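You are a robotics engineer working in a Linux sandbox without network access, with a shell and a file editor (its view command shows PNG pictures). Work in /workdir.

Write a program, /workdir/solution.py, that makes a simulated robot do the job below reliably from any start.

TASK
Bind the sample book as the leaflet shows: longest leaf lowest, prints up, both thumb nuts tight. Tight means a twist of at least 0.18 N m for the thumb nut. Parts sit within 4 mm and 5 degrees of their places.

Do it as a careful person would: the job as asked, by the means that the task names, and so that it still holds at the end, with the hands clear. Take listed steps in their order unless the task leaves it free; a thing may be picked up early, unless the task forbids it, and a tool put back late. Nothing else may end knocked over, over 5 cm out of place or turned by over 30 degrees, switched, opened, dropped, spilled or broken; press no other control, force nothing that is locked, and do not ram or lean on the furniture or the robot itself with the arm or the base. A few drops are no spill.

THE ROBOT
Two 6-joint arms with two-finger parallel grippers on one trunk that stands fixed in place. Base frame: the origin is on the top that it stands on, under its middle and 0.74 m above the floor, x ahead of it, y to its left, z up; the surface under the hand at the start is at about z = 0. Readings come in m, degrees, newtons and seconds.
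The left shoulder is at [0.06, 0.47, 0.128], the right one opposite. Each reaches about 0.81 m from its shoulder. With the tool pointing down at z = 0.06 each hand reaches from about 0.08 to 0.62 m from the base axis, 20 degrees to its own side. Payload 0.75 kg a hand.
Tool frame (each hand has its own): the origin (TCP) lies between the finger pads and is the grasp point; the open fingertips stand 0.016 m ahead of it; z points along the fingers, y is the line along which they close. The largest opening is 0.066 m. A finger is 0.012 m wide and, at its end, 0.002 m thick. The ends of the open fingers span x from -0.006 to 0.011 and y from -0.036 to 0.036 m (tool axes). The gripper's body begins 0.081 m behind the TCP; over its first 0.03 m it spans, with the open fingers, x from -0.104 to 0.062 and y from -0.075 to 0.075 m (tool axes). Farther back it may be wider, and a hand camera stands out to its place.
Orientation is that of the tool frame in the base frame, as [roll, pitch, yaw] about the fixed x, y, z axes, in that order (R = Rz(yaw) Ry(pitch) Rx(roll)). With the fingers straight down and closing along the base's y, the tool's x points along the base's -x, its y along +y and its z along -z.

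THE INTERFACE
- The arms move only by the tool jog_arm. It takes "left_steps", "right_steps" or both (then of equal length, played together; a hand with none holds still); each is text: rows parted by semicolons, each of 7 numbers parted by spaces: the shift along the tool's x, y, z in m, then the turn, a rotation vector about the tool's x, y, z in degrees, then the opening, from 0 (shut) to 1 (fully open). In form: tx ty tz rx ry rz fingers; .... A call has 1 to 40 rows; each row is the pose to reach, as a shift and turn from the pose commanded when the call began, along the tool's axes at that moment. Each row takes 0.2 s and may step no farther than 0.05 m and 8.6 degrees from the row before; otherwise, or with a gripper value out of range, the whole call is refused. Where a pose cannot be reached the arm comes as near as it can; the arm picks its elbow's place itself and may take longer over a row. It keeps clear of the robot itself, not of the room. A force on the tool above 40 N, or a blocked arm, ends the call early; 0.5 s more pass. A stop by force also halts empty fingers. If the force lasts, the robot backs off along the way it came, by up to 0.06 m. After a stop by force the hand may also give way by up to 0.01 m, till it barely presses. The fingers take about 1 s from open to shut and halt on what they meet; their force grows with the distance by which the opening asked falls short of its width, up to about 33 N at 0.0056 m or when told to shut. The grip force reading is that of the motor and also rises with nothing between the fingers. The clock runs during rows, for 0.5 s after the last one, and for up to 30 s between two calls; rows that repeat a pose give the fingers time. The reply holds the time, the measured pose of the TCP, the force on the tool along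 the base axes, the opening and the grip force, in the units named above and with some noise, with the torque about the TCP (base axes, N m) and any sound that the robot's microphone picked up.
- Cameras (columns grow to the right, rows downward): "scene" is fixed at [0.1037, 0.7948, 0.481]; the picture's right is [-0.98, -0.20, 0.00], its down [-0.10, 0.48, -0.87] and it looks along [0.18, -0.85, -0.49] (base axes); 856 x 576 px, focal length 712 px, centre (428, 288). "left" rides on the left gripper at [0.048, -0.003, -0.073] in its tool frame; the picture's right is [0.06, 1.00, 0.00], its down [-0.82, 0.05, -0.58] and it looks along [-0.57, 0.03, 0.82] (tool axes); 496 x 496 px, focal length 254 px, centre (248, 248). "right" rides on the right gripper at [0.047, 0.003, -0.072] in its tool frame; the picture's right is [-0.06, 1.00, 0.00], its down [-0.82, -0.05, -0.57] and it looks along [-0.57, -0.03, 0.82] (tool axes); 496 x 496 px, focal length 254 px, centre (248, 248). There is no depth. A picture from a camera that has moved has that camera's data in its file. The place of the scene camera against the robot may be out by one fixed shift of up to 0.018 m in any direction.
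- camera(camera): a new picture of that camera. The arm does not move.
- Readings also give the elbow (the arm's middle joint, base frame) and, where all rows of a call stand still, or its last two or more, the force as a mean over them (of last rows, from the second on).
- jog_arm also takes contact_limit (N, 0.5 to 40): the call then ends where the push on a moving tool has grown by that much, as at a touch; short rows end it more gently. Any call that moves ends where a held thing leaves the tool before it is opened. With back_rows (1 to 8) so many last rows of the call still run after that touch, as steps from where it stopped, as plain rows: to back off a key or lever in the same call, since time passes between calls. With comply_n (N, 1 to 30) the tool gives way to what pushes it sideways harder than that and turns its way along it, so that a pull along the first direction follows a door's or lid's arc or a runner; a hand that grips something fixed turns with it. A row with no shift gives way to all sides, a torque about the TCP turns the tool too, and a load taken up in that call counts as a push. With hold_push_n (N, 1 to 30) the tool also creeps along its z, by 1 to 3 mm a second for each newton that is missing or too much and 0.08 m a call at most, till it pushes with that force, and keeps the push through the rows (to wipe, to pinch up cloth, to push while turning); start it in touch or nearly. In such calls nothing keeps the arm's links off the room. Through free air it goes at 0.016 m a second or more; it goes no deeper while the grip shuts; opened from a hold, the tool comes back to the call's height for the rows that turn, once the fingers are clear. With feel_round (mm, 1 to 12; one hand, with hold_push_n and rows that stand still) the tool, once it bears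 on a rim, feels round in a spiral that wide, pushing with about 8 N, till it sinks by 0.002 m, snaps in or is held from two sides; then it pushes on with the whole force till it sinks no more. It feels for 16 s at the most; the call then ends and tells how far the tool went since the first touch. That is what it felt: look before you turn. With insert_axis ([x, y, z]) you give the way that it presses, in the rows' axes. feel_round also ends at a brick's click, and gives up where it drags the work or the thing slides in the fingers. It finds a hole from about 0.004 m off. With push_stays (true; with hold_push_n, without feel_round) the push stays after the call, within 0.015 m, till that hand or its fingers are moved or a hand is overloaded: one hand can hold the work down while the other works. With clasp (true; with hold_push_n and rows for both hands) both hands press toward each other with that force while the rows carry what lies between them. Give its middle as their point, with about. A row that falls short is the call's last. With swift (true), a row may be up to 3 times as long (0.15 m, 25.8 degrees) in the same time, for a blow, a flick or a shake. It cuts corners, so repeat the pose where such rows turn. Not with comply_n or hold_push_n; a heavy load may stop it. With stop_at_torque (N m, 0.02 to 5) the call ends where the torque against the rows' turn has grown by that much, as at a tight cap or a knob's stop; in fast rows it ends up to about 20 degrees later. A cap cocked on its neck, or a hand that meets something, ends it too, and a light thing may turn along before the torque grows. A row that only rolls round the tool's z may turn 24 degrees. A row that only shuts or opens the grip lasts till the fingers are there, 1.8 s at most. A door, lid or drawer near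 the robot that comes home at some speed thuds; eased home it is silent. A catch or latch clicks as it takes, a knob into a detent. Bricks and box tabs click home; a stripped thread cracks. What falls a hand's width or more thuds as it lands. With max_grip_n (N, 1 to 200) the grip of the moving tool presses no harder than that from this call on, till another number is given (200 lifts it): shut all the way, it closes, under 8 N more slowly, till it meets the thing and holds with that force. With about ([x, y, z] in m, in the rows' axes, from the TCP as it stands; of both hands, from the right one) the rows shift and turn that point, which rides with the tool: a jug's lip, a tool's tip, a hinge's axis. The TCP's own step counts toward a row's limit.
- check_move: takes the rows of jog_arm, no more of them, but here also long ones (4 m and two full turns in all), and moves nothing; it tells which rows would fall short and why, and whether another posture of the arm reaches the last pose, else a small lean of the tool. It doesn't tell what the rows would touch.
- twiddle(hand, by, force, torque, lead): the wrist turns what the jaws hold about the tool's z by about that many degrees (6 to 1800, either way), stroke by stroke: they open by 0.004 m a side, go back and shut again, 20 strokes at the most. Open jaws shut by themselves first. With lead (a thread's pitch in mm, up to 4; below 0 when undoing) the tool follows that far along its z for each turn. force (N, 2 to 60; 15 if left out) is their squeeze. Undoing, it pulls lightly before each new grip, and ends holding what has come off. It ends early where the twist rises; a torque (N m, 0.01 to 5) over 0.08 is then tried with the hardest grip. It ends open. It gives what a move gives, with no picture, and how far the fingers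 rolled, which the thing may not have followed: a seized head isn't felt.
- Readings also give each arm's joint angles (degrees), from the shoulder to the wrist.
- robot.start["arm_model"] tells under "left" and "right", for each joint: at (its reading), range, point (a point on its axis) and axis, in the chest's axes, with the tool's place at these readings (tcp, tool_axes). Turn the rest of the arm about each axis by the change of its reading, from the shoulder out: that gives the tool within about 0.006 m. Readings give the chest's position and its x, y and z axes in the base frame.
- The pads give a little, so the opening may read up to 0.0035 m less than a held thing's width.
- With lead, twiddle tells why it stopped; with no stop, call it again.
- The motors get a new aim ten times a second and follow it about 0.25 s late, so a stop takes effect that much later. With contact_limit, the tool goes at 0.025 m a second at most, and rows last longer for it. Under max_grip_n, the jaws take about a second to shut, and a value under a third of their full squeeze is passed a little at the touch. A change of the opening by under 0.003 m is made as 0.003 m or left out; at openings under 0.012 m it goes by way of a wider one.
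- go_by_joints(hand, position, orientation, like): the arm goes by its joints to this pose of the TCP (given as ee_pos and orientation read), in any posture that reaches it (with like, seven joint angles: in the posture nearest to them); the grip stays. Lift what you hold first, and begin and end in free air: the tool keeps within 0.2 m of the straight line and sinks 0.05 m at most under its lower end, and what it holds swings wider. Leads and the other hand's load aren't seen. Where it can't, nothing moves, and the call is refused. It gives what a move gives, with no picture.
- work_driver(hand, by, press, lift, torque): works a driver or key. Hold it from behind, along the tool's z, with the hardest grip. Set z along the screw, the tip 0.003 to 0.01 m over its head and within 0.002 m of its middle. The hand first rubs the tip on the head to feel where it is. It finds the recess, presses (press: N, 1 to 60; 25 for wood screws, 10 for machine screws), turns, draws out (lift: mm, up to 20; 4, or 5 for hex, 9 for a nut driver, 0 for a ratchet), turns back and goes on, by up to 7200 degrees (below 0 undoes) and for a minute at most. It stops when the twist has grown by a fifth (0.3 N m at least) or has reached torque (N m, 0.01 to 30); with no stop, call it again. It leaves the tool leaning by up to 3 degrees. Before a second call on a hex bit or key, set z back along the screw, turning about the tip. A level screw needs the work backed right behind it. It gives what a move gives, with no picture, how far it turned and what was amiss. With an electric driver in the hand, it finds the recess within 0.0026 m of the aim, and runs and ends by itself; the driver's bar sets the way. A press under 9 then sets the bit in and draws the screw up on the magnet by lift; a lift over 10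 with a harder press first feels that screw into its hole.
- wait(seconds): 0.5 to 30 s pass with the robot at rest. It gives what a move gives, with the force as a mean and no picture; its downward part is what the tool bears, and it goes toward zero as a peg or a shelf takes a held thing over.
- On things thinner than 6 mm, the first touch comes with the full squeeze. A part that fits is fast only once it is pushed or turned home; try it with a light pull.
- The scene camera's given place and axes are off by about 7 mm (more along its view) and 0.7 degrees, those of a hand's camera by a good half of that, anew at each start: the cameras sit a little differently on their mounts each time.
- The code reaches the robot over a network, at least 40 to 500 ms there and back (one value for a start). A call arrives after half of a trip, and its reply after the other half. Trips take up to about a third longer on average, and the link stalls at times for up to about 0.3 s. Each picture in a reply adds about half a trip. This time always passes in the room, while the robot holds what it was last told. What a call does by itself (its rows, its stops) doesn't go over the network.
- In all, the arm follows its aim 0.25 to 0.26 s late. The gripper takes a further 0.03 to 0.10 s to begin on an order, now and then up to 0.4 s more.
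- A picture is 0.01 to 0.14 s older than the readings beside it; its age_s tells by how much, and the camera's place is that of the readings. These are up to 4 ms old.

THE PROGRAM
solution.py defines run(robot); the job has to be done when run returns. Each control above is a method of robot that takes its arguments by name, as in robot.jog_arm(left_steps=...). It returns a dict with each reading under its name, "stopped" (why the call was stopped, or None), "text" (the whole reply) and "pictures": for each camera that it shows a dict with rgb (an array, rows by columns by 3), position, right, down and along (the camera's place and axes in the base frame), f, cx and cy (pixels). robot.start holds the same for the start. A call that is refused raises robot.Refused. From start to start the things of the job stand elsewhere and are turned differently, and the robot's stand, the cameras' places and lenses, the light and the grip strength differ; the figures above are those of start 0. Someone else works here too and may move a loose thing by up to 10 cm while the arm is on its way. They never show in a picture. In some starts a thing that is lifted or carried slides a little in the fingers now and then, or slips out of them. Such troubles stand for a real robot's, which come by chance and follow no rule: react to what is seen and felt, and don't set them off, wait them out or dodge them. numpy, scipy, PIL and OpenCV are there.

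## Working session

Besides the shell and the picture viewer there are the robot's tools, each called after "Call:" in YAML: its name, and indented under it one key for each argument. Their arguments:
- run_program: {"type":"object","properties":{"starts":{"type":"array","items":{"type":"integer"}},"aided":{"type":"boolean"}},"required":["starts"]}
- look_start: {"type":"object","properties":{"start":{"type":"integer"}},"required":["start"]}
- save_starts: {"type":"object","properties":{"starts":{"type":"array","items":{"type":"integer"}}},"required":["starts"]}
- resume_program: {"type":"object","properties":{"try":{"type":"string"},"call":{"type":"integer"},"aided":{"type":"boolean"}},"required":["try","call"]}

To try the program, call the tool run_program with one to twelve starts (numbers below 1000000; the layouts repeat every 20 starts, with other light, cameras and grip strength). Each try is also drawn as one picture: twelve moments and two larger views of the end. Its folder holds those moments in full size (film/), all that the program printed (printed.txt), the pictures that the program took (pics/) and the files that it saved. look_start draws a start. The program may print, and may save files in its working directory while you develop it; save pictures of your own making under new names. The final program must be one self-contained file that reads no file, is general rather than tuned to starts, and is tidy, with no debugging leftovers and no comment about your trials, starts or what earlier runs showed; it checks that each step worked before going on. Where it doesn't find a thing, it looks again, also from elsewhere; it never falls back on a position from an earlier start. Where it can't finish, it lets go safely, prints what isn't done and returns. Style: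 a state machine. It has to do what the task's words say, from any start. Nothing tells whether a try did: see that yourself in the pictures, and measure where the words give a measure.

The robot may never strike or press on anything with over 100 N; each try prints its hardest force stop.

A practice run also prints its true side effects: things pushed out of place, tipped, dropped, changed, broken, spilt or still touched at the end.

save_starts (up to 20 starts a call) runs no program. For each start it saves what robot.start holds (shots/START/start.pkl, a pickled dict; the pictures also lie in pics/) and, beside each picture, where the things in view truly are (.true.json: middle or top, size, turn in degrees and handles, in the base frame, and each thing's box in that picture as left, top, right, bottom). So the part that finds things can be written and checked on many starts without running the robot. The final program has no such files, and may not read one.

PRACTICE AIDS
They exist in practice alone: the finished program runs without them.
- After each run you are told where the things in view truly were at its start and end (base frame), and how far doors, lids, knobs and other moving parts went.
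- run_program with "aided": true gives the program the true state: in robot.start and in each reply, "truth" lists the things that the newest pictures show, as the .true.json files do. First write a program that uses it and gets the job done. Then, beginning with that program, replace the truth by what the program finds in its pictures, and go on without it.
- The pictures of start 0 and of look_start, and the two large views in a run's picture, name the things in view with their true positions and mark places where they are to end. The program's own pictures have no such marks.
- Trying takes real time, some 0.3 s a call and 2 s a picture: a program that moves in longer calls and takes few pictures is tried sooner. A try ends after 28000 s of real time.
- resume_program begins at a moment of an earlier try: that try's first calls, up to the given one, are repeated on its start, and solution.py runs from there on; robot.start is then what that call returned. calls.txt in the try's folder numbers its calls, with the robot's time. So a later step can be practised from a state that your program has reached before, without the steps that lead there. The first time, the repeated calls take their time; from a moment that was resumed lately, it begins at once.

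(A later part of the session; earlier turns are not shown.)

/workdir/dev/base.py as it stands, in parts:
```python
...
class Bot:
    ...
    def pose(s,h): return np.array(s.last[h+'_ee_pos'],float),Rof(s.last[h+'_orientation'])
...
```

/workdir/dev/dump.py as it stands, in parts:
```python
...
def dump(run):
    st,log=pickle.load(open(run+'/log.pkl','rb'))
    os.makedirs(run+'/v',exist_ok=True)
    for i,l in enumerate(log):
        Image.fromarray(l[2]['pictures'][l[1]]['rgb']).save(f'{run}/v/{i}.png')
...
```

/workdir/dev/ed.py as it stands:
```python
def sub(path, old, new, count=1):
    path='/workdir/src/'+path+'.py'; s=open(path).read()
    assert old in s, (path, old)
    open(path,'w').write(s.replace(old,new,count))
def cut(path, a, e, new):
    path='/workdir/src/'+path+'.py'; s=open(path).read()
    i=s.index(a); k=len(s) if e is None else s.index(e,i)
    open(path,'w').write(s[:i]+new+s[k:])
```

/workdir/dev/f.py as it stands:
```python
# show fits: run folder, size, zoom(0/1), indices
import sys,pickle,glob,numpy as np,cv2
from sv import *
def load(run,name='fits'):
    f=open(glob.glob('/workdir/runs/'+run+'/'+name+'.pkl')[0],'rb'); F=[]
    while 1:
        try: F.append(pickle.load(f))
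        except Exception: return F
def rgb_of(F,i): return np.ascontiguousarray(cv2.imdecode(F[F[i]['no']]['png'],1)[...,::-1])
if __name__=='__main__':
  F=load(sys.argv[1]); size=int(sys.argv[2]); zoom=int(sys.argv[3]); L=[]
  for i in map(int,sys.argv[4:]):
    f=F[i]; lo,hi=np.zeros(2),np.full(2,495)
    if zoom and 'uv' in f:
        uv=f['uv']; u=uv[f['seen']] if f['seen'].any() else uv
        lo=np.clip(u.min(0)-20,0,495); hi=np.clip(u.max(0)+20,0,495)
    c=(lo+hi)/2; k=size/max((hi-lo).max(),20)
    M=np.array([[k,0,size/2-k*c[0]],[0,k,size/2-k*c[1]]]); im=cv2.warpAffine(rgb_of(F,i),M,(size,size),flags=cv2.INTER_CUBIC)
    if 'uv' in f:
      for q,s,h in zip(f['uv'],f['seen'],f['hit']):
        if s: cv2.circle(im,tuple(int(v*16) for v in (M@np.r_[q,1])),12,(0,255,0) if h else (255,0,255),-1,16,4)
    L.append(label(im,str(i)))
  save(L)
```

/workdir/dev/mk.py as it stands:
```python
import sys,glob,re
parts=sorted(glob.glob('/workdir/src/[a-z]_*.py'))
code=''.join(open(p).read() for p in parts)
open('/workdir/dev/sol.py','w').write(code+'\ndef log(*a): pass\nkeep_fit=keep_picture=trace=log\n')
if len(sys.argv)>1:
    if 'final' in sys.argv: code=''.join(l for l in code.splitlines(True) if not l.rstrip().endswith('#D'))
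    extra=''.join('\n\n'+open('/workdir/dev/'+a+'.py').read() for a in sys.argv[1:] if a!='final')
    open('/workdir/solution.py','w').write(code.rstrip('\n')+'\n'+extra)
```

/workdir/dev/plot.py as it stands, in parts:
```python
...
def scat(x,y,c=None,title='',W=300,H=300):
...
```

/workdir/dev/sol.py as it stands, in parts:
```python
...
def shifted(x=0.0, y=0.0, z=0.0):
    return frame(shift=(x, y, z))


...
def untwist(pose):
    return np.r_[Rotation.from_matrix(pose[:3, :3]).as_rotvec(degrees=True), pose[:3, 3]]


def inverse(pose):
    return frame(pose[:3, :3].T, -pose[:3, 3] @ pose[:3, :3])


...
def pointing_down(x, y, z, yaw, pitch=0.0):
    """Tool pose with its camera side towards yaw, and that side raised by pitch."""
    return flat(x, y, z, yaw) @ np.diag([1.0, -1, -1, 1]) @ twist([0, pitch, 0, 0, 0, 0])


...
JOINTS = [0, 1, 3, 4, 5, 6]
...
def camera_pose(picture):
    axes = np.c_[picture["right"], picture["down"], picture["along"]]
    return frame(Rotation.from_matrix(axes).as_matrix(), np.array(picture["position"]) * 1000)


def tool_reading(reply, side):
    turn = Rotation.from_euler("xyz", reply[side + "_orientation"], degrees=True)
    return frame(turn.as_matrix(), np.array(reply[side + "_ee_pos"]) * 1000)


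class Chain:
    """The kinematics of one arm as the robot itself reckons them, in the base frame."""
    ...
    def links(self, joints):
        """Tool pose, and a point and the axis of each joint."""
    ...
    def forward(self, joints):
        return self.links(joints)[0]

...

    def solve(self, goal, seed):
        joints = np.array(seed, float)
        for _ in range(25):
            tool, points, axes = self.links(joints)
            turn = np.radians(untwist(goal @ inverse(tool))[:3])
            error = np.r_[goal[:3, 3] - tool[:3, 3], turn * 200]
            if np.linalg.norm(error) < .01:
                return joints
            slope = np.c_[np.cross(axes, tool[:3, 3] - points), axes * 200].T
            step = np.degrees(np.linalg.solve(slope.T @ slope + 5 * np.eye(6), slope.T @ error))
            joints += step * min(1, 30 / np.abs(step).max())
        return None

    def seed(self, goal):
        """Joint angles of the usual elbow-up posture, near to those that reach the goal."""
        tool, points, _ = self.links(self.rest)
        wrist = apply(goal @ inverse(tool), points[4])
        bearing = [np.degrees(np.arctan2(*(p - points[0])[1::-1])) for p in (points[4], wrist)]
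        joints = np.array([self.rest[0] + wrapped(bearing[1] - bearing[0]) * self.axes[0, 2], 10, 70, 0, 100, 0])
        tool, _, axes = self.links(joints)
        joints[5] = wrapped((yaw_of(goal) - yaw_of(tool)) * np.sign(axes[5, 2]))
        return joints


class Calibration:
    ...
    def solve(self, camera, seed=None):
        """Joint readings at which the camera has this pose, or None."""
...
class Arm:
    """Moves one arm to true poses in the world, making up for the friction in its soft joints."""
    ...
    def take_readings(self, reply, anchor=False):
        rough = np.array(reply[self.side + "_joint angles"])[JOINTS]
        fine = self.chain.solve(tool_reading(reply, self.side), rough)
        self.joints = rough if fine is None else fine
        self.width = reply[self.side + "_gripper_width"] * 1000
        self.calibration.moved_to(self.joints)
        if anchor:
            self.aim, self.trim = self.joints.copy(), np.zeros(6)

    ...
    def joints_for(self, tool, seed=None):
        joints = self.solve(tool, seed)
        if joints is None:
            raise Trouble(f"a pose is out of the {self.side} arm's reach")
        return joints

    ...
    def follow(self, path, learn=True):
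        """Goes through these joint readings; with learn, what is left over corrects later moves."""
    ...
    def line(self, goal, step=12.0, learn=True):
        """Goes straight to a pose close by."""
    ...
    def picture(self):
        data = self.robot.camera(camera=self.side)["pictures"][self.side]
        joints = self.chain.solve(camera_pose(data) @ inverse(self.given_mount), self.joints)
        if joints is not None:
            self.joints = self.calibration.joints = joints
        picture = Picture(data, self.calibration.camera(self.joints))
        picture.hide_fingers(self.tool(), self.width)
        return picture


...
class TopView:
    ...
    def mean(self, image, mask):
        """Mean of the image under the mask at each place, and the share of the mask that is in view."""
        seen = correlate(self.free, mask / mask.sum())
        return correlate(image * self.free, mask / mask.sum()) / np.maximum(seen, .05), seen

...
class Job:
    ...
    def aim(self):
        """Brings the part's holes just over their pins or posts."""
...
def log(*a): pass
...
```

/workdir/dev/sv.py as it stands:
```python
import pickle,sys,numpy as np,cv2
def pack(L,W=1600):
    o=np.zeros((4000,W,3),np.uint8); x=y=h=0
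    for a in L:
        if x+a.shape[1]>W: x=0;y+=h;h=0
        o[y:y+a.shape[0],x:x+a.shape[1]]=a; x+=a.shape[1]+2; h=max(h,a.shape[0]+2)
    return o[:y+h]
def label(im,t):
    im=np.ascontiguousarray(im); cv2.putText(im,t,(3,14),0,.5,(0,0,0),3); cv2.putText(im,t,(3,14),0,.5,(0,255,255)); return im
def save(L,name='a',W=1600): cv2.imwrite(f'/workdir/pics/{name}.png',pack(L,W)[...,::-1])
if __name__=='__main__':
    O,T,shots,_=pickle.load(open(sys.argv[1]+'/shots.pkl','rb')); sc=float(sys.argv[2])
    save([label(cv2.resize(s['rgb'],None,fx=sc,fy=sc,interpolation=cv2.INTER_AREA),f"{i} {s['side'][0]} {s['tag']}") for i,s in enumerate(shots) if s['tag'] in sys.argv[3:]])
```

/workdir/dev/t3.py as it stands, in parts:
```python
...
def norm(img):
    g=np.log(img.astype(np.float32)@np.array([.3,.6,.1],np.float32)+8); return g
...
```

Call:
run_program:
  starts: [58,46]

```text
start 58: the program ran to its end; ended at 309 s after 222 calls; force stops 0; side effects: none; picture: runs/020_start58/film.png
truly, at the start (base frame, m): blue wave leaf middle [0.321, 0.324, 0.016], turned -93.0 degrees; red fern leaf middle [0.16, -0.235, 0.016], turned -90.0 degrees; green grass leaf middle [0.16, 0.309, 0.016], turned 91.0 degrees; purple vine leaf middle [0.336, -0.264, 0.016], turned -92.0 degrees; yellow lozenge leaf middle [0.241, 0.281, 0.016], turned -92.0 degrees; grey scroll leaf middle [0.248, -0.339, 0.016], turned -88.0 degrees; pink blossom leaf middle [0.25, -0.188, 0.016], turned 92.0 degrees; cream title leaf middle [0.245, 0.411, 0.016], turned -90.0 degrees; binding bar middle [0.326, 0.009, 0.005], turned -17.0 degrees; spacer collar middle [0.405, -0.004, 0.012], turned 166.0 degrees; spacer collar middle [0.312, 0.098, 0.012], turned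 -137.0 degrees; thumb nut middle [0.413, 0.119, 0.007], turned 8.0 degrees; thumb nut middle [0.51, -0.252, 0.007], turned 107.0 degrees; sample book leaflet middle [0.549, 0.004, 0.133], turned -92.0 degrees; sample book back middle [0.205, 0.03, 0.028], turned -90.0 degrees
truly, at the end (base frame, m): blue wave leaf middle [0.321, 0.324, 0.016], turned -93.0 degrees; red fern leaf middle [0.16, -0.235, 0.016], turned -90.0 degrees; green grass leaf middle [0.16, 0.309, 0.016], turned 91.0 degrees; purple vine leaf middle [0.336, -0.264, 0.016], turned -92.0 degrees; yellow lozenge leaf middle [0.241, 0.281, 0.016], turned -92.0 degrees; grey scroll leaf middle [0.248, -0.339, 0.016], turned -88.0 degrees; pink blossom leaf middle [0.25, -0.188, 0.016], turned 92.0 degrees; cream title leaf middle [0.245, 0.411, 0.016], turned -90.0 degrees; binding bar middle [0.326, 0.009, 0.005], turned -17.0 degrees; spacer collar middle [0.405, -0.004, 0.012], turned 166.0 degrees; spacer collar middle [0.312, 0.098, 0.012], turned -137.0 degrees; thumb nut middle [0.413, 0.119, 0.007], turned 8.0 degrees; thumb nut middle [0.51, -0.252, 0.007], turned 107.0 degrees

start 46: the program ran to its end; ended at 323 s after 222 calls; force stops 0; side effects: none; picture: runs/020_start46/film.png
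truly, at the start (base frame, m): blue wave leaf middle [0.425, 0.231, 0.016], turned -89.0 degrees; red fern leaf middle [0.26, -0.335, 0.016], turned -90.0 degrees; green grass leaf middle [0.26, 0.19, 0.016], turned 90.0 degrees; purple vine leaf middle [0.43, -0.325, 0.016], turned -90.0 degrees; yellow lozenge leaf middle [0.345, 0.165, 0.016], turned -90.0 degrees; grey scroll leaf middle [0.35, -0.449, 0.016], turned -89.0 degrees; pink blossom leaf middle [0.344, -0.309, 0.016], turned 96.0 degrees; cream title leaf middle [0.345, 0.311, 0.016], turned -90.0 degrees; binding bar middle [0.45, -0.054, 0.005], turned 137.0 degrees; spacer collar middle [0.501, 0.025, 0.012], turned -174.0 degrees; spacer collar middle [0.181, 0.176, 0.012], turned -28.0 degrees; thumb nut middle [0.456, 0.055, 0.007], turned 92.0 degrees; thumb nut middle [0.479, -0.182, 0.007], turned 61.0 degrees; sample book back middle [0.305, -0.07, 0.028], turned -90.0 degrees; sample book leaflet middle [0.657, -0.085, 0.133], turned -89.0 degrees
truly, at the end (base frame, m): blue wave leaf middle [0.425, 0.231, 0.016], turned -89.0 degrees; red fern leaf middle [0.26, -0.335, 0.016], turned -90.0 degrees; green grass leaf middle [0.26, 0.19, 0.016], turned 90.0 degrees; purple vine leaf middle [0.43, -0.325, 0.016], turned -90.0 degrees; yellow lozenge leaf middle [0.345, 0.165, 0.016], turned -90.0 degrees; grey scroll leaf middle [0.35, -0.449, 0.016], turned -89.0 degrees; pink blossom leaf middle [0.344, -0.309, 0.016], turned 96.0 degrees; cream title leaf middle [0.345, 0.311, 0.016], turned -90.0 degrees; binding bar middle [0.45, -0.054, 0.005], turned 137.0 degrees; spacer collar middle [0.501, 0.025, 0.012], turned -174.0 degrees; spacer collar middle [0.181, 0.176, 0.012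], turned -28.0 degrees; thumb nut middle [0.456, 0.055, 0.007], turned 92.0 degrees; thumb nut middle [0.479, -0.182, 0.007], turned 61.0 degrees; sample book back middle [0.305, -0.07, 0.028], turned -90.0 degrees
```

```bash
cd /workdir/dev; cat plot.py | head -30; python3 - <<'E'
import pickle,numpy as np
np.set_printoptions(suppress=True,linewidth=170,precision=2)
for r in ('020_start58','020_start46'):
  for side,load,rec in pickle.load(open(f'../runs/{r}/x1.pkl','rb')):
    print(r,side,load,rec[0][3])
    for k,t,aims,q in rec[:14]:
        if aims: aim=aims[-1]
        print('  ',k,t,aim-q)
E
```

```text
import numpy as np,cv2
COL=[(200,0,0),(0,0,220),(0,150,0),(0,160,220),(180,0,180),(150,150,0),(0,0,0),(120,120,120)]
def scat(x,y,c=None,title='',W=300,H=300):
    im=np.full((H,W,3),255,np.uint8); x=np.array(x);y=np.array(y)
    if len(x)==0: return im
    c=np.zeros(len(x),int) if c is None else np.array(c,int)
    x0,x1,y0,y1=x.min(),x.max()+1e-6,y.min(),y.max()+1e-6
    fx=lambda v:int(35+(v-x0)/(x1-x0)*(W-45)); fy=lambda v:int(H-20-(v-y0)/(y1-y0)*(H-40))
    def ticks(a,b):
        s=10**np.floor(np.log10((b-a)/3)); s*=1 if (b-a)/s<7 else 2 if (b-a)/s<14 else 5
        return np.arange(np.ceil(a/s),np.floor(b/s)+1)*s
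    for t in ticks(x0,x1): cv2.line(im,(fx(t),15),(fx(t),H-20),(220,220,220)); cv2.putText(im,'%.3g'%t,(fx(t)-8,H-6),0,.35,(0,0,0))
    for t in ticks(y0,y1): cv2.line(im,(35,fy(t)),(W,fy(t)),(220,220,220)); cv2.putText(im,'%.3g'%t,(0,fy(t)+4),0,.35,(0,0,0))
    for a,b,k in zip(x,y,c): cv2.circle(im,(fx(a),fy(b)),2,COL[k%8],-1)
    cv2.putText(im,title,(40,12),0,.4,(0,0,0)); return im
020_start58 left [ 0.    9.43  3.93  0.04 -0.04 -0.  ] [ 71.76  41.79  46.31  -0.55  92.3  -18.7 ]
   jog 11.7 [-0.23  0.29 -0.22  0.36  0.01 -0.26]
   wait 12.8 [-0.23  0.29 -0.22  0.36  0.01 -0.26]
   wait 13.8 [-0.23  0.29 -0.22  0.36  0.01 -0.26]
   wait 15.4 [-0.23  0.29 -0.22  0.36  0.01 -0.26]
   wait 17.9 [-0.23  0.29 -0.22  0.36  0.01 -0.26]
   wait 22.5 [-0.23  0.29 -0.22  0.36  0.01 -0.26]
   wait 31.0 [-0.23  0.29 -0.22  0.36  0.01 -0.26]
   jog 31.8 [-0.1  -1.   -1.39  0.12  0.36 -0.14]
   wait 32.8 [-0.05 -0.97 -1.39  0.09  0.42 -0.09]
   wait 33.9 [-0.05 -0.97 -1.39  0.09  0.42 -0.09]
   wait 35.4 [-0.05 -0.97 -1.39  0.09  0.42 -0.09]
   wait 38.0 [-0.05 -0.97 -1.39  0.09  0.42 -0.09]
   wait 42.5 [-0.08 -0.93 -1.46  0.18  0.49 -0.13]
   wait 51.1 [-0.08 -0.93 -1.44  0.18  0.47 -0.13]
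020_start58 right [ 0.    6.53  3.83  0.04 -0.   -0.  ] [61.46 11.38 94.92 -0.43 74.16 61.34]
   jog 163.4 [ 0.32  0.87 -1.47  0.12  0.4   0.38]
   wait 164.5 [ 0.32  0.87 -1.47  0.12  0.4   0.38]
   wait 165.5 [ 0.32  0.87 -1.47  0.12  0.4   0.38]
   wait 167.1 [ 0.32  0.87 -1.47  0.12  0.4   0.38]
   wait 169.6 [ 0.32  0.87 -1.47  0.12  0.4   0.38]
   wait 174.2 [ 0.32  0.87 -1.47  0.12  0.4   0.38]
   wait 182.7 [ 0.32  0.87 -1.47  0.12  0.4   0.38]
   jog 183.5 [-0.08 -0.46 -1.54  0.06  0.15 -0.47]
   wait 184.5 [-0.03 -0.49 -1.47  0.05  0.12 -0.42]
   wait 185.6 [-0.03 -0.49 -1.47  0.05  0.12 -0.42]
   wait 187.1 [-0.03 -0.49 -1.47  0.05  0.12 -0.42]
   wait 189.7 [-0.03 -0.49 -1.47  0.05  0.12 -0.42]
   wait 194.2 [-0.03 -0.49 -1.46  0.05  0.1  -0.42]
   wait 202.8 [-0.03 -0.49 -1.46  0.05  0.1  -0.42]
020_start46 left [ 0.    9.44  3.93  0.04 -0.04 -0.  ] [ 72.15  41.53  46.27  -0.39  92.43 -18.12]
   jog 12.2 [-0.25  0.72 -0.97  0.2   0.39 -0.2 ]
   wait 13.3 [-0.25  0.72 -0.97  0.2   0.39 -0.2 ]
   wait 14.4 [-0.25  0.72 -0.97  0.2   0.39 -0.2 ]
   wait 16.0 [-0.25  0.72 -0.97  0.2   0.39 -0.2 ]
   wait 18.6 [-0.25  0.72 -0.97  0.2   0.39 -0.2 ]
   wait 23.2 [-0.25  0.69 -0.92  0.2   0.37 -0.2 ]
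   wait 31.9 [-0.25  0.69 -0.92  0.2   0.37 -0.2 ]
   jog 32.7 [-0.32 -0.96 -0.46  0.15 -0.4  -0.33]
   wait 33.8 [-0.3  -0.87 -0.63  0.18 -0.09 -0.33]
   wait 34.9 [-0.3  -0.87 -0.61  0.18 -0.12 -0.33]
   wait 36.5 [-0.3  -0.87 -0.61  0.18 -0.12 -0.33]
   wait 39.1 [-0.31 -0.91 -0.55  0.18 -0.14 -0.33]
   wait 43.7 [-0.31 -0.91 -0.55  0.18 -0.14 -0.33]
   wait 52.3 [-0.31 -0.91 -0.55  0.18 -0.14 -0.33]
020_start46 right [ 0.    6.62  3.82  0.03 -0.   -0.  ] [61.49 12.32 93.6  -0.45 74.99 61.46]
   jog 170.4 [ 0.09  0.37 -0.35  0.32 -0.42 -0.17]
   wait 171.5 [ 0.09  0.37 -0.35  0.32 -0.42 -0.17]
   wait 172.7 [ 0.09  0.37 -0.35  0.32 -0.42 -0.17]
   wait 174.3 [ 0.09  0.38 -0.34  0.32 -0.44 -0.17]
   wait 176.9 [ 0.09  0.38 -0.34  0.32 -0.44 -0.17]
   wait 181.5 [ 0.09  0.38 -0.34  0.32 -0.44 -0.17]
   wait 190.1 [ 0.09  0.38 -0.34  0.32 -0.44 -0.17]
   jog 191.0 [ 0.11 -0.9  -0.26  0.02 -0.52 -0.03]
   wait 192.1 [ 0.1  -0.85 -0.22  0.34 -0.54 -0.03]
   wait 193.2 [ 0.1  -0.85 -0.22  0.34 -0.54 -0.03]
   wait 194.8 [ 0.1  -0.85 -0.22  0.34 -0.54 -0.03]
   wait 197.4 [ 0.09 -0.87 -0.2   0.34 -0.55 -0.03]
   wait 202.0 [ 0.09 -0.87 -0.2   0.34 -0.55 -0.03]
   wait 210.8 [ 0.09 -0.86 -0.18  0.34 -0.56 -0.03]
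```

```bash
cd /workdir/dev; cat > x2.py <<'E'
import pickle,numpy as np
from plot import scat
from sv import save
L=[]
for r in ('020_start58','020_start46'):
  for side,load,rec in pickle.load(open(f'../runs/{r}/x1.pkl','rb')):
    X=[];Y=[];C=[];prev=rec[13][3]
    for k,t,aims,q in rec[14:]:
        if aims: aim=aims[-1]
        X.append(aim-prev);Y.append(aim-q);C.append(k=='wait');prev=q
    X,Y=np.array(X),np.array(Y)
    for j in range(6): L.append(scat(X[:,j],Y[:,j],C,f'{r[-2:]} {side} j{j}',260,240))
save(L)
E
python3 x2.py
```

```text
(no output)
```

View /workdir/pics/a.png

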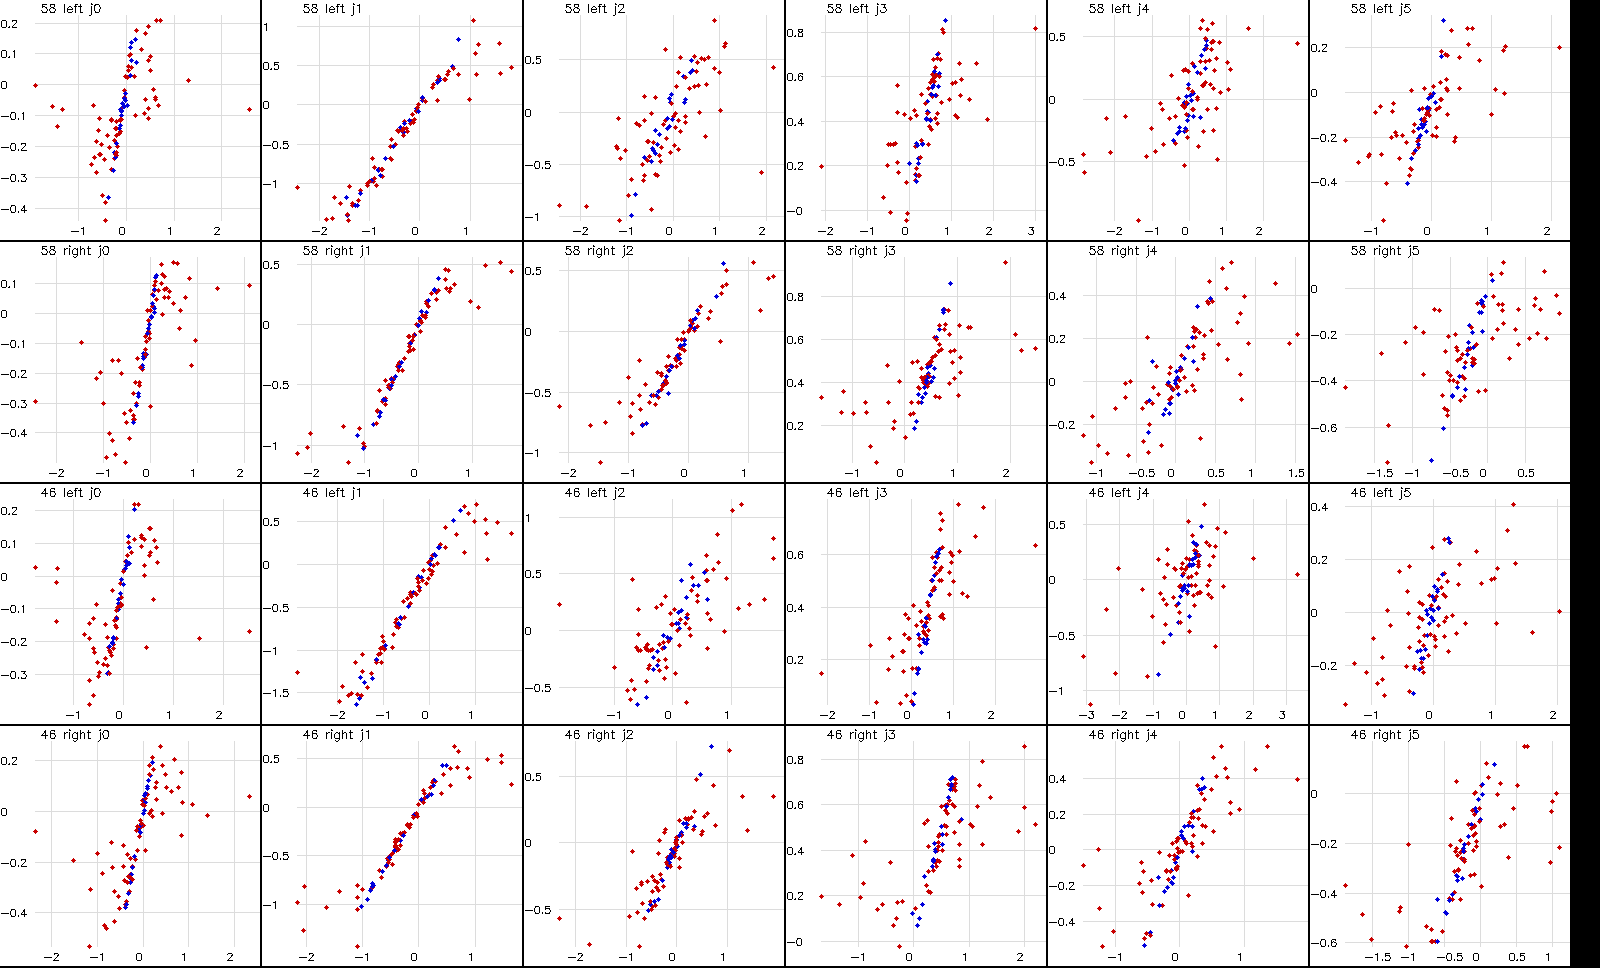

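```bash
cd /workdir/dev; cat > st.py <<'E'
import re,sys,glob,numpy as np
for r in sorted(sum((glob.glob('/workdir/runs/'+a) for a in sys.argv[1:]),[])):
    print(r); st=None; line=''
    for l in open(r+'/log.txt'):
        if l.startswith('PLAN'): print(line); w=l.split(); line=' '+w[1][:6].ljust(6)+' '+('L' if 'left' in w else 'R')
        elif l.startswith('=='):
            st=l.split()[1]
            if st in('slide_on','start_nut'): line+=' |'
        elif l.startswith('  at'):
            v=[float(x) for x in re.findall(r'-?\d+\.?\d*',l.split(']')[0])]; z=float(l.split('z ')[1].split()[0])
            if z<65: line+=' %.1f,%.1f@%.0f'%(v[3],v[4],z)
        elif l.startswith('TROUBLE'): line+=' T!'
    print(line)
E
python3 st.py '018_start4*' 018_start58 018_start53
```

```text
/workdir/runs/018_start46

 blue   L -0.1,1.8@55 -0.6,-1.9@47 0.8,0.6@50 | -0.3,-0.7@38 0.3,-0.3@19
 red    R 2.5,0.6@52 -0.2,-0.1@46 | 0.3,-0.3@38 0.1,-0.7@22
 green  L 0.1,-0.4@54 0.2,0.1@48 | 0.4,0.5@39 0.3,0.0@25
 purple R 1.0,0.0@52 -0.1,0.2@50 | 0.3,-0.7@40 0.5,-0.7@28
 yellow L 0.3,2.1@56 -0.1,-0.5@48 | 0.0,-0.5@37 1.3,0.2@32
 grey   R 1.1,2.0@54 1.6,-0.5@47 -0.6,0.3@48 | 0.4,-0.4@40 0.4,-0.6@35
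 pink   R 2.8,1.5@51 0.8,0.4@48 | 0.3,-0.6@40 0.3,-0.6@37
 cream  L 0.0,1.2@56 -1.6,-0.8@44 0.1,-0.7@48 | 3.0,1.4@46 3.7,2.1@45 T! -0.2,0.6@51 -0.1,0.3@46 | 0.7,0.3@43 0.4,0.2@41 0.4,0.5@41
 collar R 0.7,-1.6@62 -0.5,-0.5@59 | -0.6,0.4@51 -0.7,0.7@16
 collar R -1.0,0.7@63 -0.9,-0.8@58 0.6,0.8@60 -0.1,-0.2@60 | 3.5,0.2@57 7.2,0.2@54 T! 1.5,-2.0@63 0.4,-0.6@61 | 0.4,0.6@51 0.2,-0.2@17
 bar    R 2.2,-0.7@63 -0.4,-0.6@59 | -0.1,0.9@51 0.0,0.2@40
 nut    R
 nut    R -1.3,0.8@63 0.9,-0.7@60 1.6,-0.1@60 0.3,-0.0@59 | 0.3,0.0@57
 nut    R 0.6,1.6@64 0.8,0.2@58 -0.5,0.1@59 | -2.0,-0.2@55 T! 0.2,0.6@64 0.6,-0.2@60 | -1.6,-0.3@58
/workdir/runs/018_start47

 blue   L 0.5,1.0@51 0.1,-0.9@47 | 0.3,0.7@40 0.4,0.9@20
 red    R -1.0,1.8@58 0.3,0.1@48 | 0.4,0.6@38 -0.1,0.1@22
 green  L 0.9,-0.1@51 -0.2,-0.4@47 | -0.3,0.3@38 -0.8,0.5@26
 purple R -0.1,2.1@56 0.5,-0.5@48 | -0.3,-0.4@39 -0.1,0.4@28
 yellow L -0.0,0.2@52 0.5,-0.1@48 | 0.3,0.7@40 0.5,-0.1@30
 grey   R -0.3,0.7@53 0.3,-0.5@48 | -0.6,1.2@42 -0.1,0.2@36 -0.6,0.6@35
 pink   R -0.8,3.6@60 1.9,-0.8@46 0.7,-1.0@48 | -0.7,-0.5@39 -0.7,0.3@38
 cream  L 0.5,1.2@51 0.3,-0.2@47 | -0.6,-0.1@40 -0.2,0.0@40
 collar R 1.8,0.8@59 0.3,-0.3@60 | -0.8,-1.0@53 -1.1,-0.1@17
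 collar R 0.7,-0.3@60 | 0.2,-0.9@51 T! -0.5,1.1@64 -1.0,-0.5@60 -0.8,0.8@59 0.1,1.1@58 0.7,-0.9@62 | 0.6,0.5@50 0.6,0.2@15
 bar    L 2.3,0.8@59 0.7,-0.9@59 0.7,-2.9@64 0.3,-2.4@60 0.6,-0.6@59 | 1.1,0.0@51 0.5,-0.7@40
 nut    L
 nut    R T!
 nut    R
 nut    R 0.9,0.3@63 -3.5,1.2@62 0.8,-0.5@58 1.3,0.1@59 0.9,-0.3@60 | -0.1,-0.5@58
 nut    L
 nut    R -0.2,1.4@62 0.8,0.0@60 2.1,1.1@60 0.5,-0.4@60 | -0.2,-0.9@57
/workdir/runs/018_start49

 blue   L 0.5,0.5@51 0.0,0.6@48 | -0.5,-0.7@39 0.1,0.4@21
 red    R -0.3,-0.9@53 0.1,0.1@48 | 0.4,0.8@40 -0.2,0.1@21
 green  L 1.2,0.0@52 -2.0,-0.4@46 0.7,-0.2@47 | -0.8,0.6@38 -0.5,0.8@24
 purple R 1.0,0.8@53 0.4,0.4@47 | 0.0,0.1@40 0.4,0.3@28
 yellow L 0.2,0.7@52 -0.1,-0.1@48 | 0.7,-0.6@42 -0.2,-0.6@32
 grey   R 1.3,-0.2@63 0.1,0.9@53 0.3,0.3@47 | 0.5,0.7@42 0.2,0.5@30
 pink   R -1.0,-0.8@53 0.7,0.2@48 | 0.3,-0.1@38 0.3,-0.1@37
 cream  L -1.2,0.4@52 0.7,0.1@48 | 1.7,-0.2@44 1.5,0.2@43 T! 0.7,-0.3@52 2.5,-2.2@48 -1.7,-0.6@44 -0.4,-0.1@48 | -0.5,-0.6@38 -0.3,-0.1@36
 collar R -1.2,1.3@63 0.2,0.5@59 | -0.3,-0.3@51 0.9,-0.6@16
 collar L
 collar R 0.3,0.4@63 1.2,1.3@59 0.7,-0.5@58 0.2,0.2@59 | 0.4,-0.8@51 0.4,0.3@16
 bar    R 0.7,-0.4@62 1.6,0.0@58 0.2,0.1@60 | -0.2,-0.8@51 0.4,-0.7@41
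 nut    L
 nut    R T!
 nut    R T!
 nut    R T!
 nut    R T! T! T! T!
/workdir/runs/018_start53

 blue   L -0.7,0.6@52 0.1,0.9@48 | -0.4,-0.4@40 -0.2,-0.3@20
 red    R -0.1,-0.9@55 -0.2,0.4@49 | -0.7,0.5@39 -0.3,0.5@22
 green  L T!
 green  L -0.7,0.3@53 0.6,0.7@48 | 0.4,-0.6@39 -0.2,-0.7@22
 purple R 0.5,1.4@52 0.5,-0.1@48 | -0.1,0.7@37 0.1,0.2@26
 yellow L -0.7,0.8@51 -2.2,-1.4@46 -0.8,-0.5@48 | 1.2,-0.7@42 0.1,0.6@37 0.5,0.8@33
 grey   R -0.0,0.6@52 -0.7,0.3@47 | 0.5,-0.1@38 -0.8,0.5@35
 pink   R -0.1,0.7@50 2.1,0.6@48 -0.2,-0.2@47 | 0.5,0.4@39 -0.6,0.9@38
 cream  L -0.6,1.7@51 -1.2,-1.0@47 0.5,0.1@48 | -0.3,0.1@40 -0.6,0.6@40
 collar L 0.3,-0.5@59 | 0.3,1.0@54 0.0,1.3@47 -1.9,0.2@16
 collar R 0.4,1.3@59 0.5,-1.6@60 0.6,0.4@59 | 0.5,0.2@50 -0.1,0.5@14
 bar    R -0.0,0.5@59 | -0.3,-0.6@50 -0.2,-0.5@40
 nut    L
 nut    R 1.4,2.6@61 -1.4,-0.2@59 -0.9,1.3@59 -0.1,-0.5@59 | -0.5,-0.6@57
 nut    R -2.9,4.0@60 0.1,0.2@58 | 0.9,-0.3@57
/workdir/runs/018_start58

 blue   L -0.8,0.8@52 0.0,-1.1@48 | 0.1,0.7@39 0.5,0.9@21
 red    R -0.4,-0.7@49 0.9,1.2@47 -0.1,-0.4@48 | 0.6,-0.8@42 0.3,-0.6@40 0.0,0.3@24
 green  L -0.0,0.8@50 0.0,-1.6@48 0.3,-0.3@48 | 0.9,0.4@42 0.4,0.8@39 0.3,0.9@31 0.7,0.9@27
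 purple R -0.1,1.9@55 -0.5,0.7@50 | -0.1,0.4@39 -0.5,0.2@29
 yellow L 0.6,0.6@53 0.7,0.6@49 | -0.7,-0.1@37 -0.2,-0.2@30
 grey   R -0.8,0.6@53 0.1,0.9@49 | -0.8,-0.5@39 -0.9,0.1@34
 pink   R -0.6,-0.9@51 -0.2,-0.1@48 | -0.8,0.1@39 -0.6,-0.6@39
 cream  L 2.6,2.8@54 0.8,-0.4@46 | 1.1,1.4@42 0.7,1.1@42 0.7,1.0@42
 collar L 2.1,-0.8@64 0.3,0.6@60 | 0.3,0.4@49 0.4,0.3@15
 collar R 1.2,-0.2@64 -0.2,0.8@61 | -0.2,-0.3@52 0.1,-0.5@16
 bar    R 0.1,-0.2@63 -0.0,-0.6@60 | -0.2,-0.4@51 -0.1,0.7@40
 nut    L 0.7,1.3@62 1.1,-0.2@59 0.9,-0.0@58 0.3,0.3@59 | 0.1,0.1@57 T! T! T! T! T! T! T!
```

```bash
cd /workdir/dev; cat > x3.py <<'E'
import pickle,numpy as np,cv2
from plot import scat
from sv import save
L=[]
for r in ('020_start58','020_start46'):
  for side,load,rec in pickle.load(open(f'../runs/{r}/x1.pkl','rb')):
    A=[];Q=[]
    for k,t,aims,q in rec:
        if aims: aim=aims[-1]
        A.append(aim);Q.append(q)
    A,Q=np.array(A),np.array(Q); n=np.arange(len(A))
    for j in (1,2):
        im=np.full((240,795,3),255,np.uint8); lo=min(A[:,j].min(),Q[:,j].min()); hi=max(A[:,j].max(),Q[:,j].max())
        fy=lambda v:(230-(v-lo)/(hi-lo)*220)
        for g in np.arange(np.ceil(lo*2)/2,hi,.5): cv2.line(im,(0,int(fy(g))),(795,int(fy(g))),(225,225,225))
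        for S,c in((A,(220,0,0)),(Q,(0,0,220))):
            cv2.polylines(im,[np.c_[5+n*7.2,fy(S[:,j])].astype(np.int32)],0,c,1,16)
            for p in np.c_[5+n*7.2,fy(S[:,j])].astype(int): cv2.circle(im,tuple(p),2,c,-1)
        cv2.putText(im,f'{r[-2:]} {side} j{j}',(5,12),0,.4,(0,0,0)); L.append(im)
save(L)
E
python3 x3.py
```

```text
(no output)
```

View /workdir/pics/a.png

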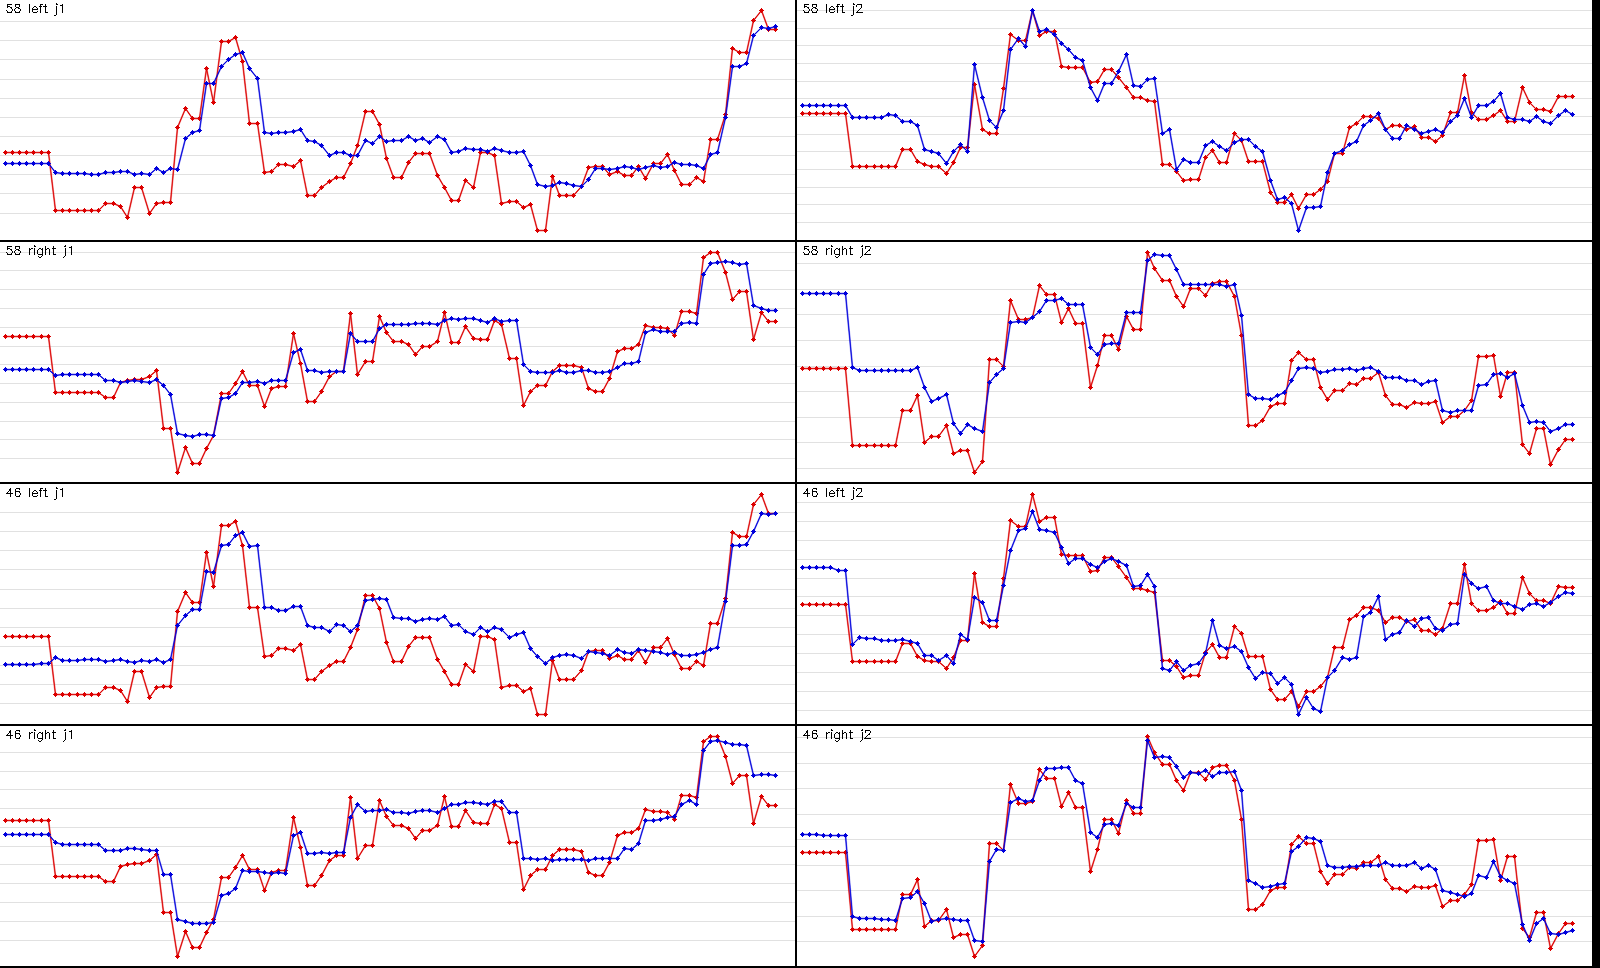

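```bash
cd /workdir/dev; export OMP_NUM_THREADS=1 OPENBLAS_NUM_THREADS=1; python3 - <<'E'
from ut import *
from f import load
C=load('018_start58','calls'); st=C[0][2]
for side in('left','right'):
    ch=Chain(st['arm_model'][side],np.array(st['chest position'])); D=[];prev=None;out=[]
    for i,(n,kw,r) in enumerate(C[1:]):
        if side+'_joint angles' not in r: continue
        rough=np.array(r[side+'_joint angles'])[JOINTS]; fine=ch.solve(tool_reading(r,side),rough)
        if fine is None: continue
        D.append(np.r_[fine-rough,untwist(inverse(ch.forward(rough))@tool_reading(r,side))])
        if side=='left' and 440<i<480: print(i,n,rough,fine-rough)
    D=np.array(D); print(side,D.mean(0),D.std(0))
E
```

```text
442 jog_arm [70.3 49.7 39.4 -0.8 92.3 68.7] [-0.04  0.1  -0.12  0.08  0.07  0.  ]
443 jog_arm [70.5 49.7 39.1 -1.1 92.9 68.8] [-0.06  0.01  0.06  0.05 -0.03 -0.03]
444 jog_arm [70.6 49.7 38.7 -1.  93.1 68.8] [-0.06  0.01  0.08  0.02 -0.03 -0.03]
445 jog_arm [70.7 48.4 41.5 -0.7 89.4 68.9] [-0.01  0.06 -0.19 -0.04  0.12 -0.05]
447 jog_arm [70.7 48.4 41.5 -0.7 89.4 68.9] [-0.01  0.06 -0.17 -0.04  0.1  -0.05]
448 jog_arm [70.7 48.3 41.5 -0.7 89.8 68.9] [-0.05 -0.01  0.03  0.07 -0.08 -0.09]
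449 jog_arm [70.8 49.3 39.4 -0.5 91.6 68.9] [-0.03  0.05 -0.1  -0.1   0.07  0.02]
451 jog_arm [70.8 49.4 39.1 -0.5 91.8 68.9] [-0.05  0.06 -0.01 -0.01  0.   -0.  ]
452 jog_arm [70.8 49.6 38.5 -0.4 92.8 68.9] [-0.09 -0.12  0.33 -0.01 -0.18 -0.04]
453 jog_arm [70.8 49.6 38.5 -0.4 92.8 68.9] [-0.07 -0.11  0.29 -0.01 -0.15 -0.02]
454 jog_arm [70.9 48.6 40.6 -0.4 90.4 69. ] [ 0.01  0.02 -0.17 -0.01  0.08  0.07]
456 jog_arm [70.9 48.6 40.6 -0.4 90.2 69.1] [ 0.01  0.06 -0.17  0.03  0.15 -0.04]
457 jog_arm [70.9 49.1 39.9 -0.4 90.8 69.3] [-0.02 -0.05  0.14 -0.02 -0.05 -0.07]
458 jog_arm [70.9 49.3 40.1 -0.4 90.7 69.1] [-0.07  0.05 -0.09  0.    0.01 -0.02]
460 jog_arm [70.8 49.4 40.  -0.4 91.  68.9] [-0.    0.01 -0.1  -0.01  0.07  0.05]
461 jog_arm [70.7 49.7 39.2 -0.4 92.7 68.9] [-0.05 -0.07  0.21 -0.07 -0.09 -0.01]
462 jog_arm [70.7 49.7 39.2 -0.4 92.8 68.9] [-0.05 -0.11  0.26 -0.07 -0.21 -0.01]
463 jog_arm [70.7 48.6 41.4 -0.4 90.3 68.2] [-0.02  0.04 -0.03 -0.02  0.06 -0.06]
465 jog_arm [70.8 48.4 41.8 -0.6 90.1 68.3] [-0.05  0.08 -0.06 -0.04  0.08  0.01]
466 jog_arm [71.9 51.  30.5 -0.4 99.7 67.9] [ 0.01  0.12 -0.22  0.05  0.17  0.01]
467 jog_arm [ 14.4 -21.  105.9   1.8  95.9  12.8] [ 0.02  0.08 -0.09 -0.07  0.   -0.04]
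468 jog_arm [  8.1 -28.6 113.6   1.8  95.6   7. ] [-0.03  0.1  -0.04  0.   -0.02  0.01]
469 jog_arm [  8.1 -28.6 113.6   1.8  95.6   7. ] [-0.02  0.07  0.    0.   -0.03  0.02]
470 jog_arm [  8.1 -28.6 113.6   1.8  95.6   7. ] [-0.02  0.07  0.    0.   -0.03  0.02]
471 jog_arm [  8.1 -28.6 113.6   1.8  95.6   7. ] [-0.02  0.07  0.    0.   -0.03  0.02]
left [-0.04  0.   -0.    0.01  0.   -0.04  0.   -0.01 -0.   -0.1   0.04 -0.01] [0.04 0.04 0.07 0.05 0.06 0.06 0.05 0.05 0.06 0.26 0.23 0.26]
right [-0.02  0.04 -0.02  0.01 -0.01 -0.01 -0.01  0.    0.01 -0.14 -0.04  0.04] [0.04 0.04 0.05 0.03 0.05 0.06 0.03 0.05 0.05 0.21 0.22 0.25]
```

```bash
cd /workdir/dev; python3 - <<'E'
from ed import *
cut('b_arm','    def solve(self, goal, seed):\n        joints = np.array(seed, float)','    def seed(self, goal):','''    def _step(self, joints, goal, damping):
        """The miss from these joint angles to the goal (as mm), and the change of them that makes up for it."""
        tool, points, axes = self.links(joints)
        turn = np.radians(untwist(goal @ inverse(tool))[:3])
        miss = np.r_[goal[:3, 3] - tool[:3, 3], turn * 120]
        slope = np.c_[np.cross(axes, tool[:3, 3] - points), axes * 120].T
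        return miss, np.degrees(np.linalg.solve(slope.T @ slope + damping * np.eye(6), slope.T @ miss))

    def solve(self, goal, seed):
        joints = np.array(seed, float)
        for _ in range(25):
            miss, step = self._step(joints, goal, 5)
            if np.linalg.norm(miss) < .01:
                return joints
            joints += step * min(1, 30 / np.abs(step).max())
        return None

    def refined(self, joints, tool):
        """Rounded joint readings, made finer by the reading of the tool's pose."""
        return joints + self._step(joints, tool, 180 ** 2)[1]

''')
sub('b_arm','''        fine = self.chain.solve(tool_reading(reply, self.side), rough)
        self.joints = rough if fine is None else fine
''','''        self.joints = self.chain.refined(rough, tool_reading(reply, self.side))
''')
sub('b_arm','''        joints = self.chain.solve(camera_pose(data) @ inverse(self.given_mount), self.joints)
        if joints is not None:
            self.joints = self.calibration.joints = joints
''','''        self.joints = self.chain.refined(self.joints, camera_pose(data) @ inverse(self.given_mount))
        self.calibration.joints = self.joints
''')
E
cat > x1.py <<'E'
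import pickle
def log(*a): pass
keep_fit=keep_picture=trace=log
def run(robot):
    rng=np.random.default_rng(0); out=[]
    arms=[Arm(robot,s) for s in('left','right')]
    for a in arms: a.follow([a.home])
    PL=next(P for y in range(-110,100,10) for P in [pointing_down(240,y,130,90)] if (q:=arms[0].solve(P)) is not None and q[2]>46)
    for a,P in ((arms[0],PL),(arms[1],pointing_down(255,-112,130,180))):
        rec=[]; last={}; jog=a._jog
        class R:
            def jog_arm(s,**kw):
                last.update(robot.jog_arm(**kw)); return last
        a.robot=R()
        def _jog(aims,**kw):
            a0,q0=a.aim.copy(),a.joints.copy(); jog(aims,**kw)
            rec.append(dict(mode=last['mode'],a0=a0,q0=q0,aims=[x.copy() for x in aims],q=a.joints.copy(),rough=np.array(last[a.side+'_joint angles'])[JOINTS],tool=tool_reading(last,a.side),goal=last['goal'],trim=a.trim.copy()))
        a._jog=_jog; last.update(mode='go',goal=P)
        a.follow([a.joints_for(P)])
        for k in range(36):
            mode=k%3
            G=shifted(*rng.normal(size=2)*2,0)@P
            for what,goal in (('above',shifted(z=12)@G),('fix',shifted(*rng.normal(size=2)*1,8)@G),('fix',None),('down',None)):
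                if what=='down': goal=shifted(z=-8)@a.tool()
                elif goal is None: goal=last['goal']
                last.update(mode=(what,mode),goal=goal)
                d=np.linalg.norm((goal-a.tool())[:3,3])
                a.line(goal,[12,2,.6][mode] if what!='above' else 6)
        out.append((a.side,a.chain.load(a.joints),rec))
        a._jog=jog; a.follow([a.home])
    pickle.dump(out,open('x1.pkl','wb'))
E
python3 mk.py x1;  python3 - <<'E'
from ut import *
from f import load
C=load('018_start58','calls'); st=C[0][2]
side='left'
ch=Chain(st['arm_model'][side],np.array(st['chest position'])); D=[]
for i,(n,kw,r) in enumerate(C[1:]):
    if side+'_joint angles' not in r: continue
    rough=np.array(r[side+'_joint angles'])[JOINTS]; fine=ch.refined(rough,tool_reading(r,side))
    D.append(np.r_[fine-rough,untwist(inverse(ch.forward(fine))@tool_reading(r,side))])
D=np.array(D); print(side,D.mean(0),D.std(0)); print(st['pictures']['left']['position'],st['pictures']['left']['right'])
E
```

```text
left [-0.02  0.   -0.   -0.01 -0.   -0.    0.01  0.    0.01 -0.02  0.02 -0.  ] [0.02 0.02 0.02 0.02 0.02 0.01 0.03 0.03 0.03 0.05 0.06 0.04]
[0.3  0.05 0.28] [-0.05  1.    0.02]
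```

Call:
run_program:
  starts: [58]

```text
start 58: the program ran to its end; ended at 456 s after 294 calls; force stops 0; side effects: none; picture: runs/021_start58/film.png
truly, at the start (base frame, m): blue wave leaf middle [0.321, 0.324, 0.016], turned -93.0 degrees; red fern leaf middle [0.16, -0.235, 0.016], turned -90.0 degrees; green grass leaf middle [0.16, 0.309, 0.016], turned 91.0 degrees; purple vine leaf middle [0.336, -0.264, 0.016], turned -92.0 degrees; yellow lozenge leaf middle [0.241, 0.281, 0.016], turned -92.0 degrees; grey scroll leaf middle [0.248, -0.339, 0.016], turned -88.0 degrees; pink blossom leaf middle [0.25, -0.188, 0.016], turned 92.0 degrees; cream title leaf middle [0.245, 0.411, 0.016], turned -90.0 degrees; binding bar middle [0.326, 0.009, 0.005], turned -17.0 degrees; spacer collar middle [0.405, -0.004, 0.012], turned 166.0 degrees; spacer collar middle [0.312, 0.098, 0.012], turned -137.0 degrees; thumb nut middle [0.413, 0.119, 0.007], turned 8.0 degrees; thumb nut middle [0.51, -0.252, 0.007], turned 107.0 degrees; sample book leaflet middle [0.549, 0.004, 0.133], turned -92.0 degrees; sample book back middle [0.205, 0.03, 0.028], turned -90.0 degrees
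truly, at the end (base frame, m): blue wave leaf middle [0.321, 0.324, 0.016], turned -93.0 degrees; red fern leaf middle [0.16, -0.235, 0.016], turned -90.0 degrees; green grass leaf middle [0.16, 0.309, 0.016], turned 91.0 degrees; purple vine leaf middle [0.336, -0.264, 0.016], turned -92.0 degrees; yellow lozenge leaf middle [0.241, 0.281, 0.016], turned -92.0 degrees; grey scroll leaf middle [0.248, -0.339, 0.016], turned -88.0 degrees; pink blossom leaf middle [0.25, -0.188, 0.016], turned 92.0 degrees; cream title leaf middle [0.245, 0.411, 0.016], turned -90.0 degrees; binding bar middle [0.326, 0.009, 0.005], turned -17.0 degrees; spacer collar middle [0.405, -0.004, 0.012], turned 166.0 degrees; spacer collar middle [0.312, 0.098, 0.012], turned -137.0 degrees; thumb nut middle [0.413, 0.119, 0.007], turned 8.0 degrees; thumb nut middle [0.51, -0.252, 0.007], turned 107.0 degrees
```

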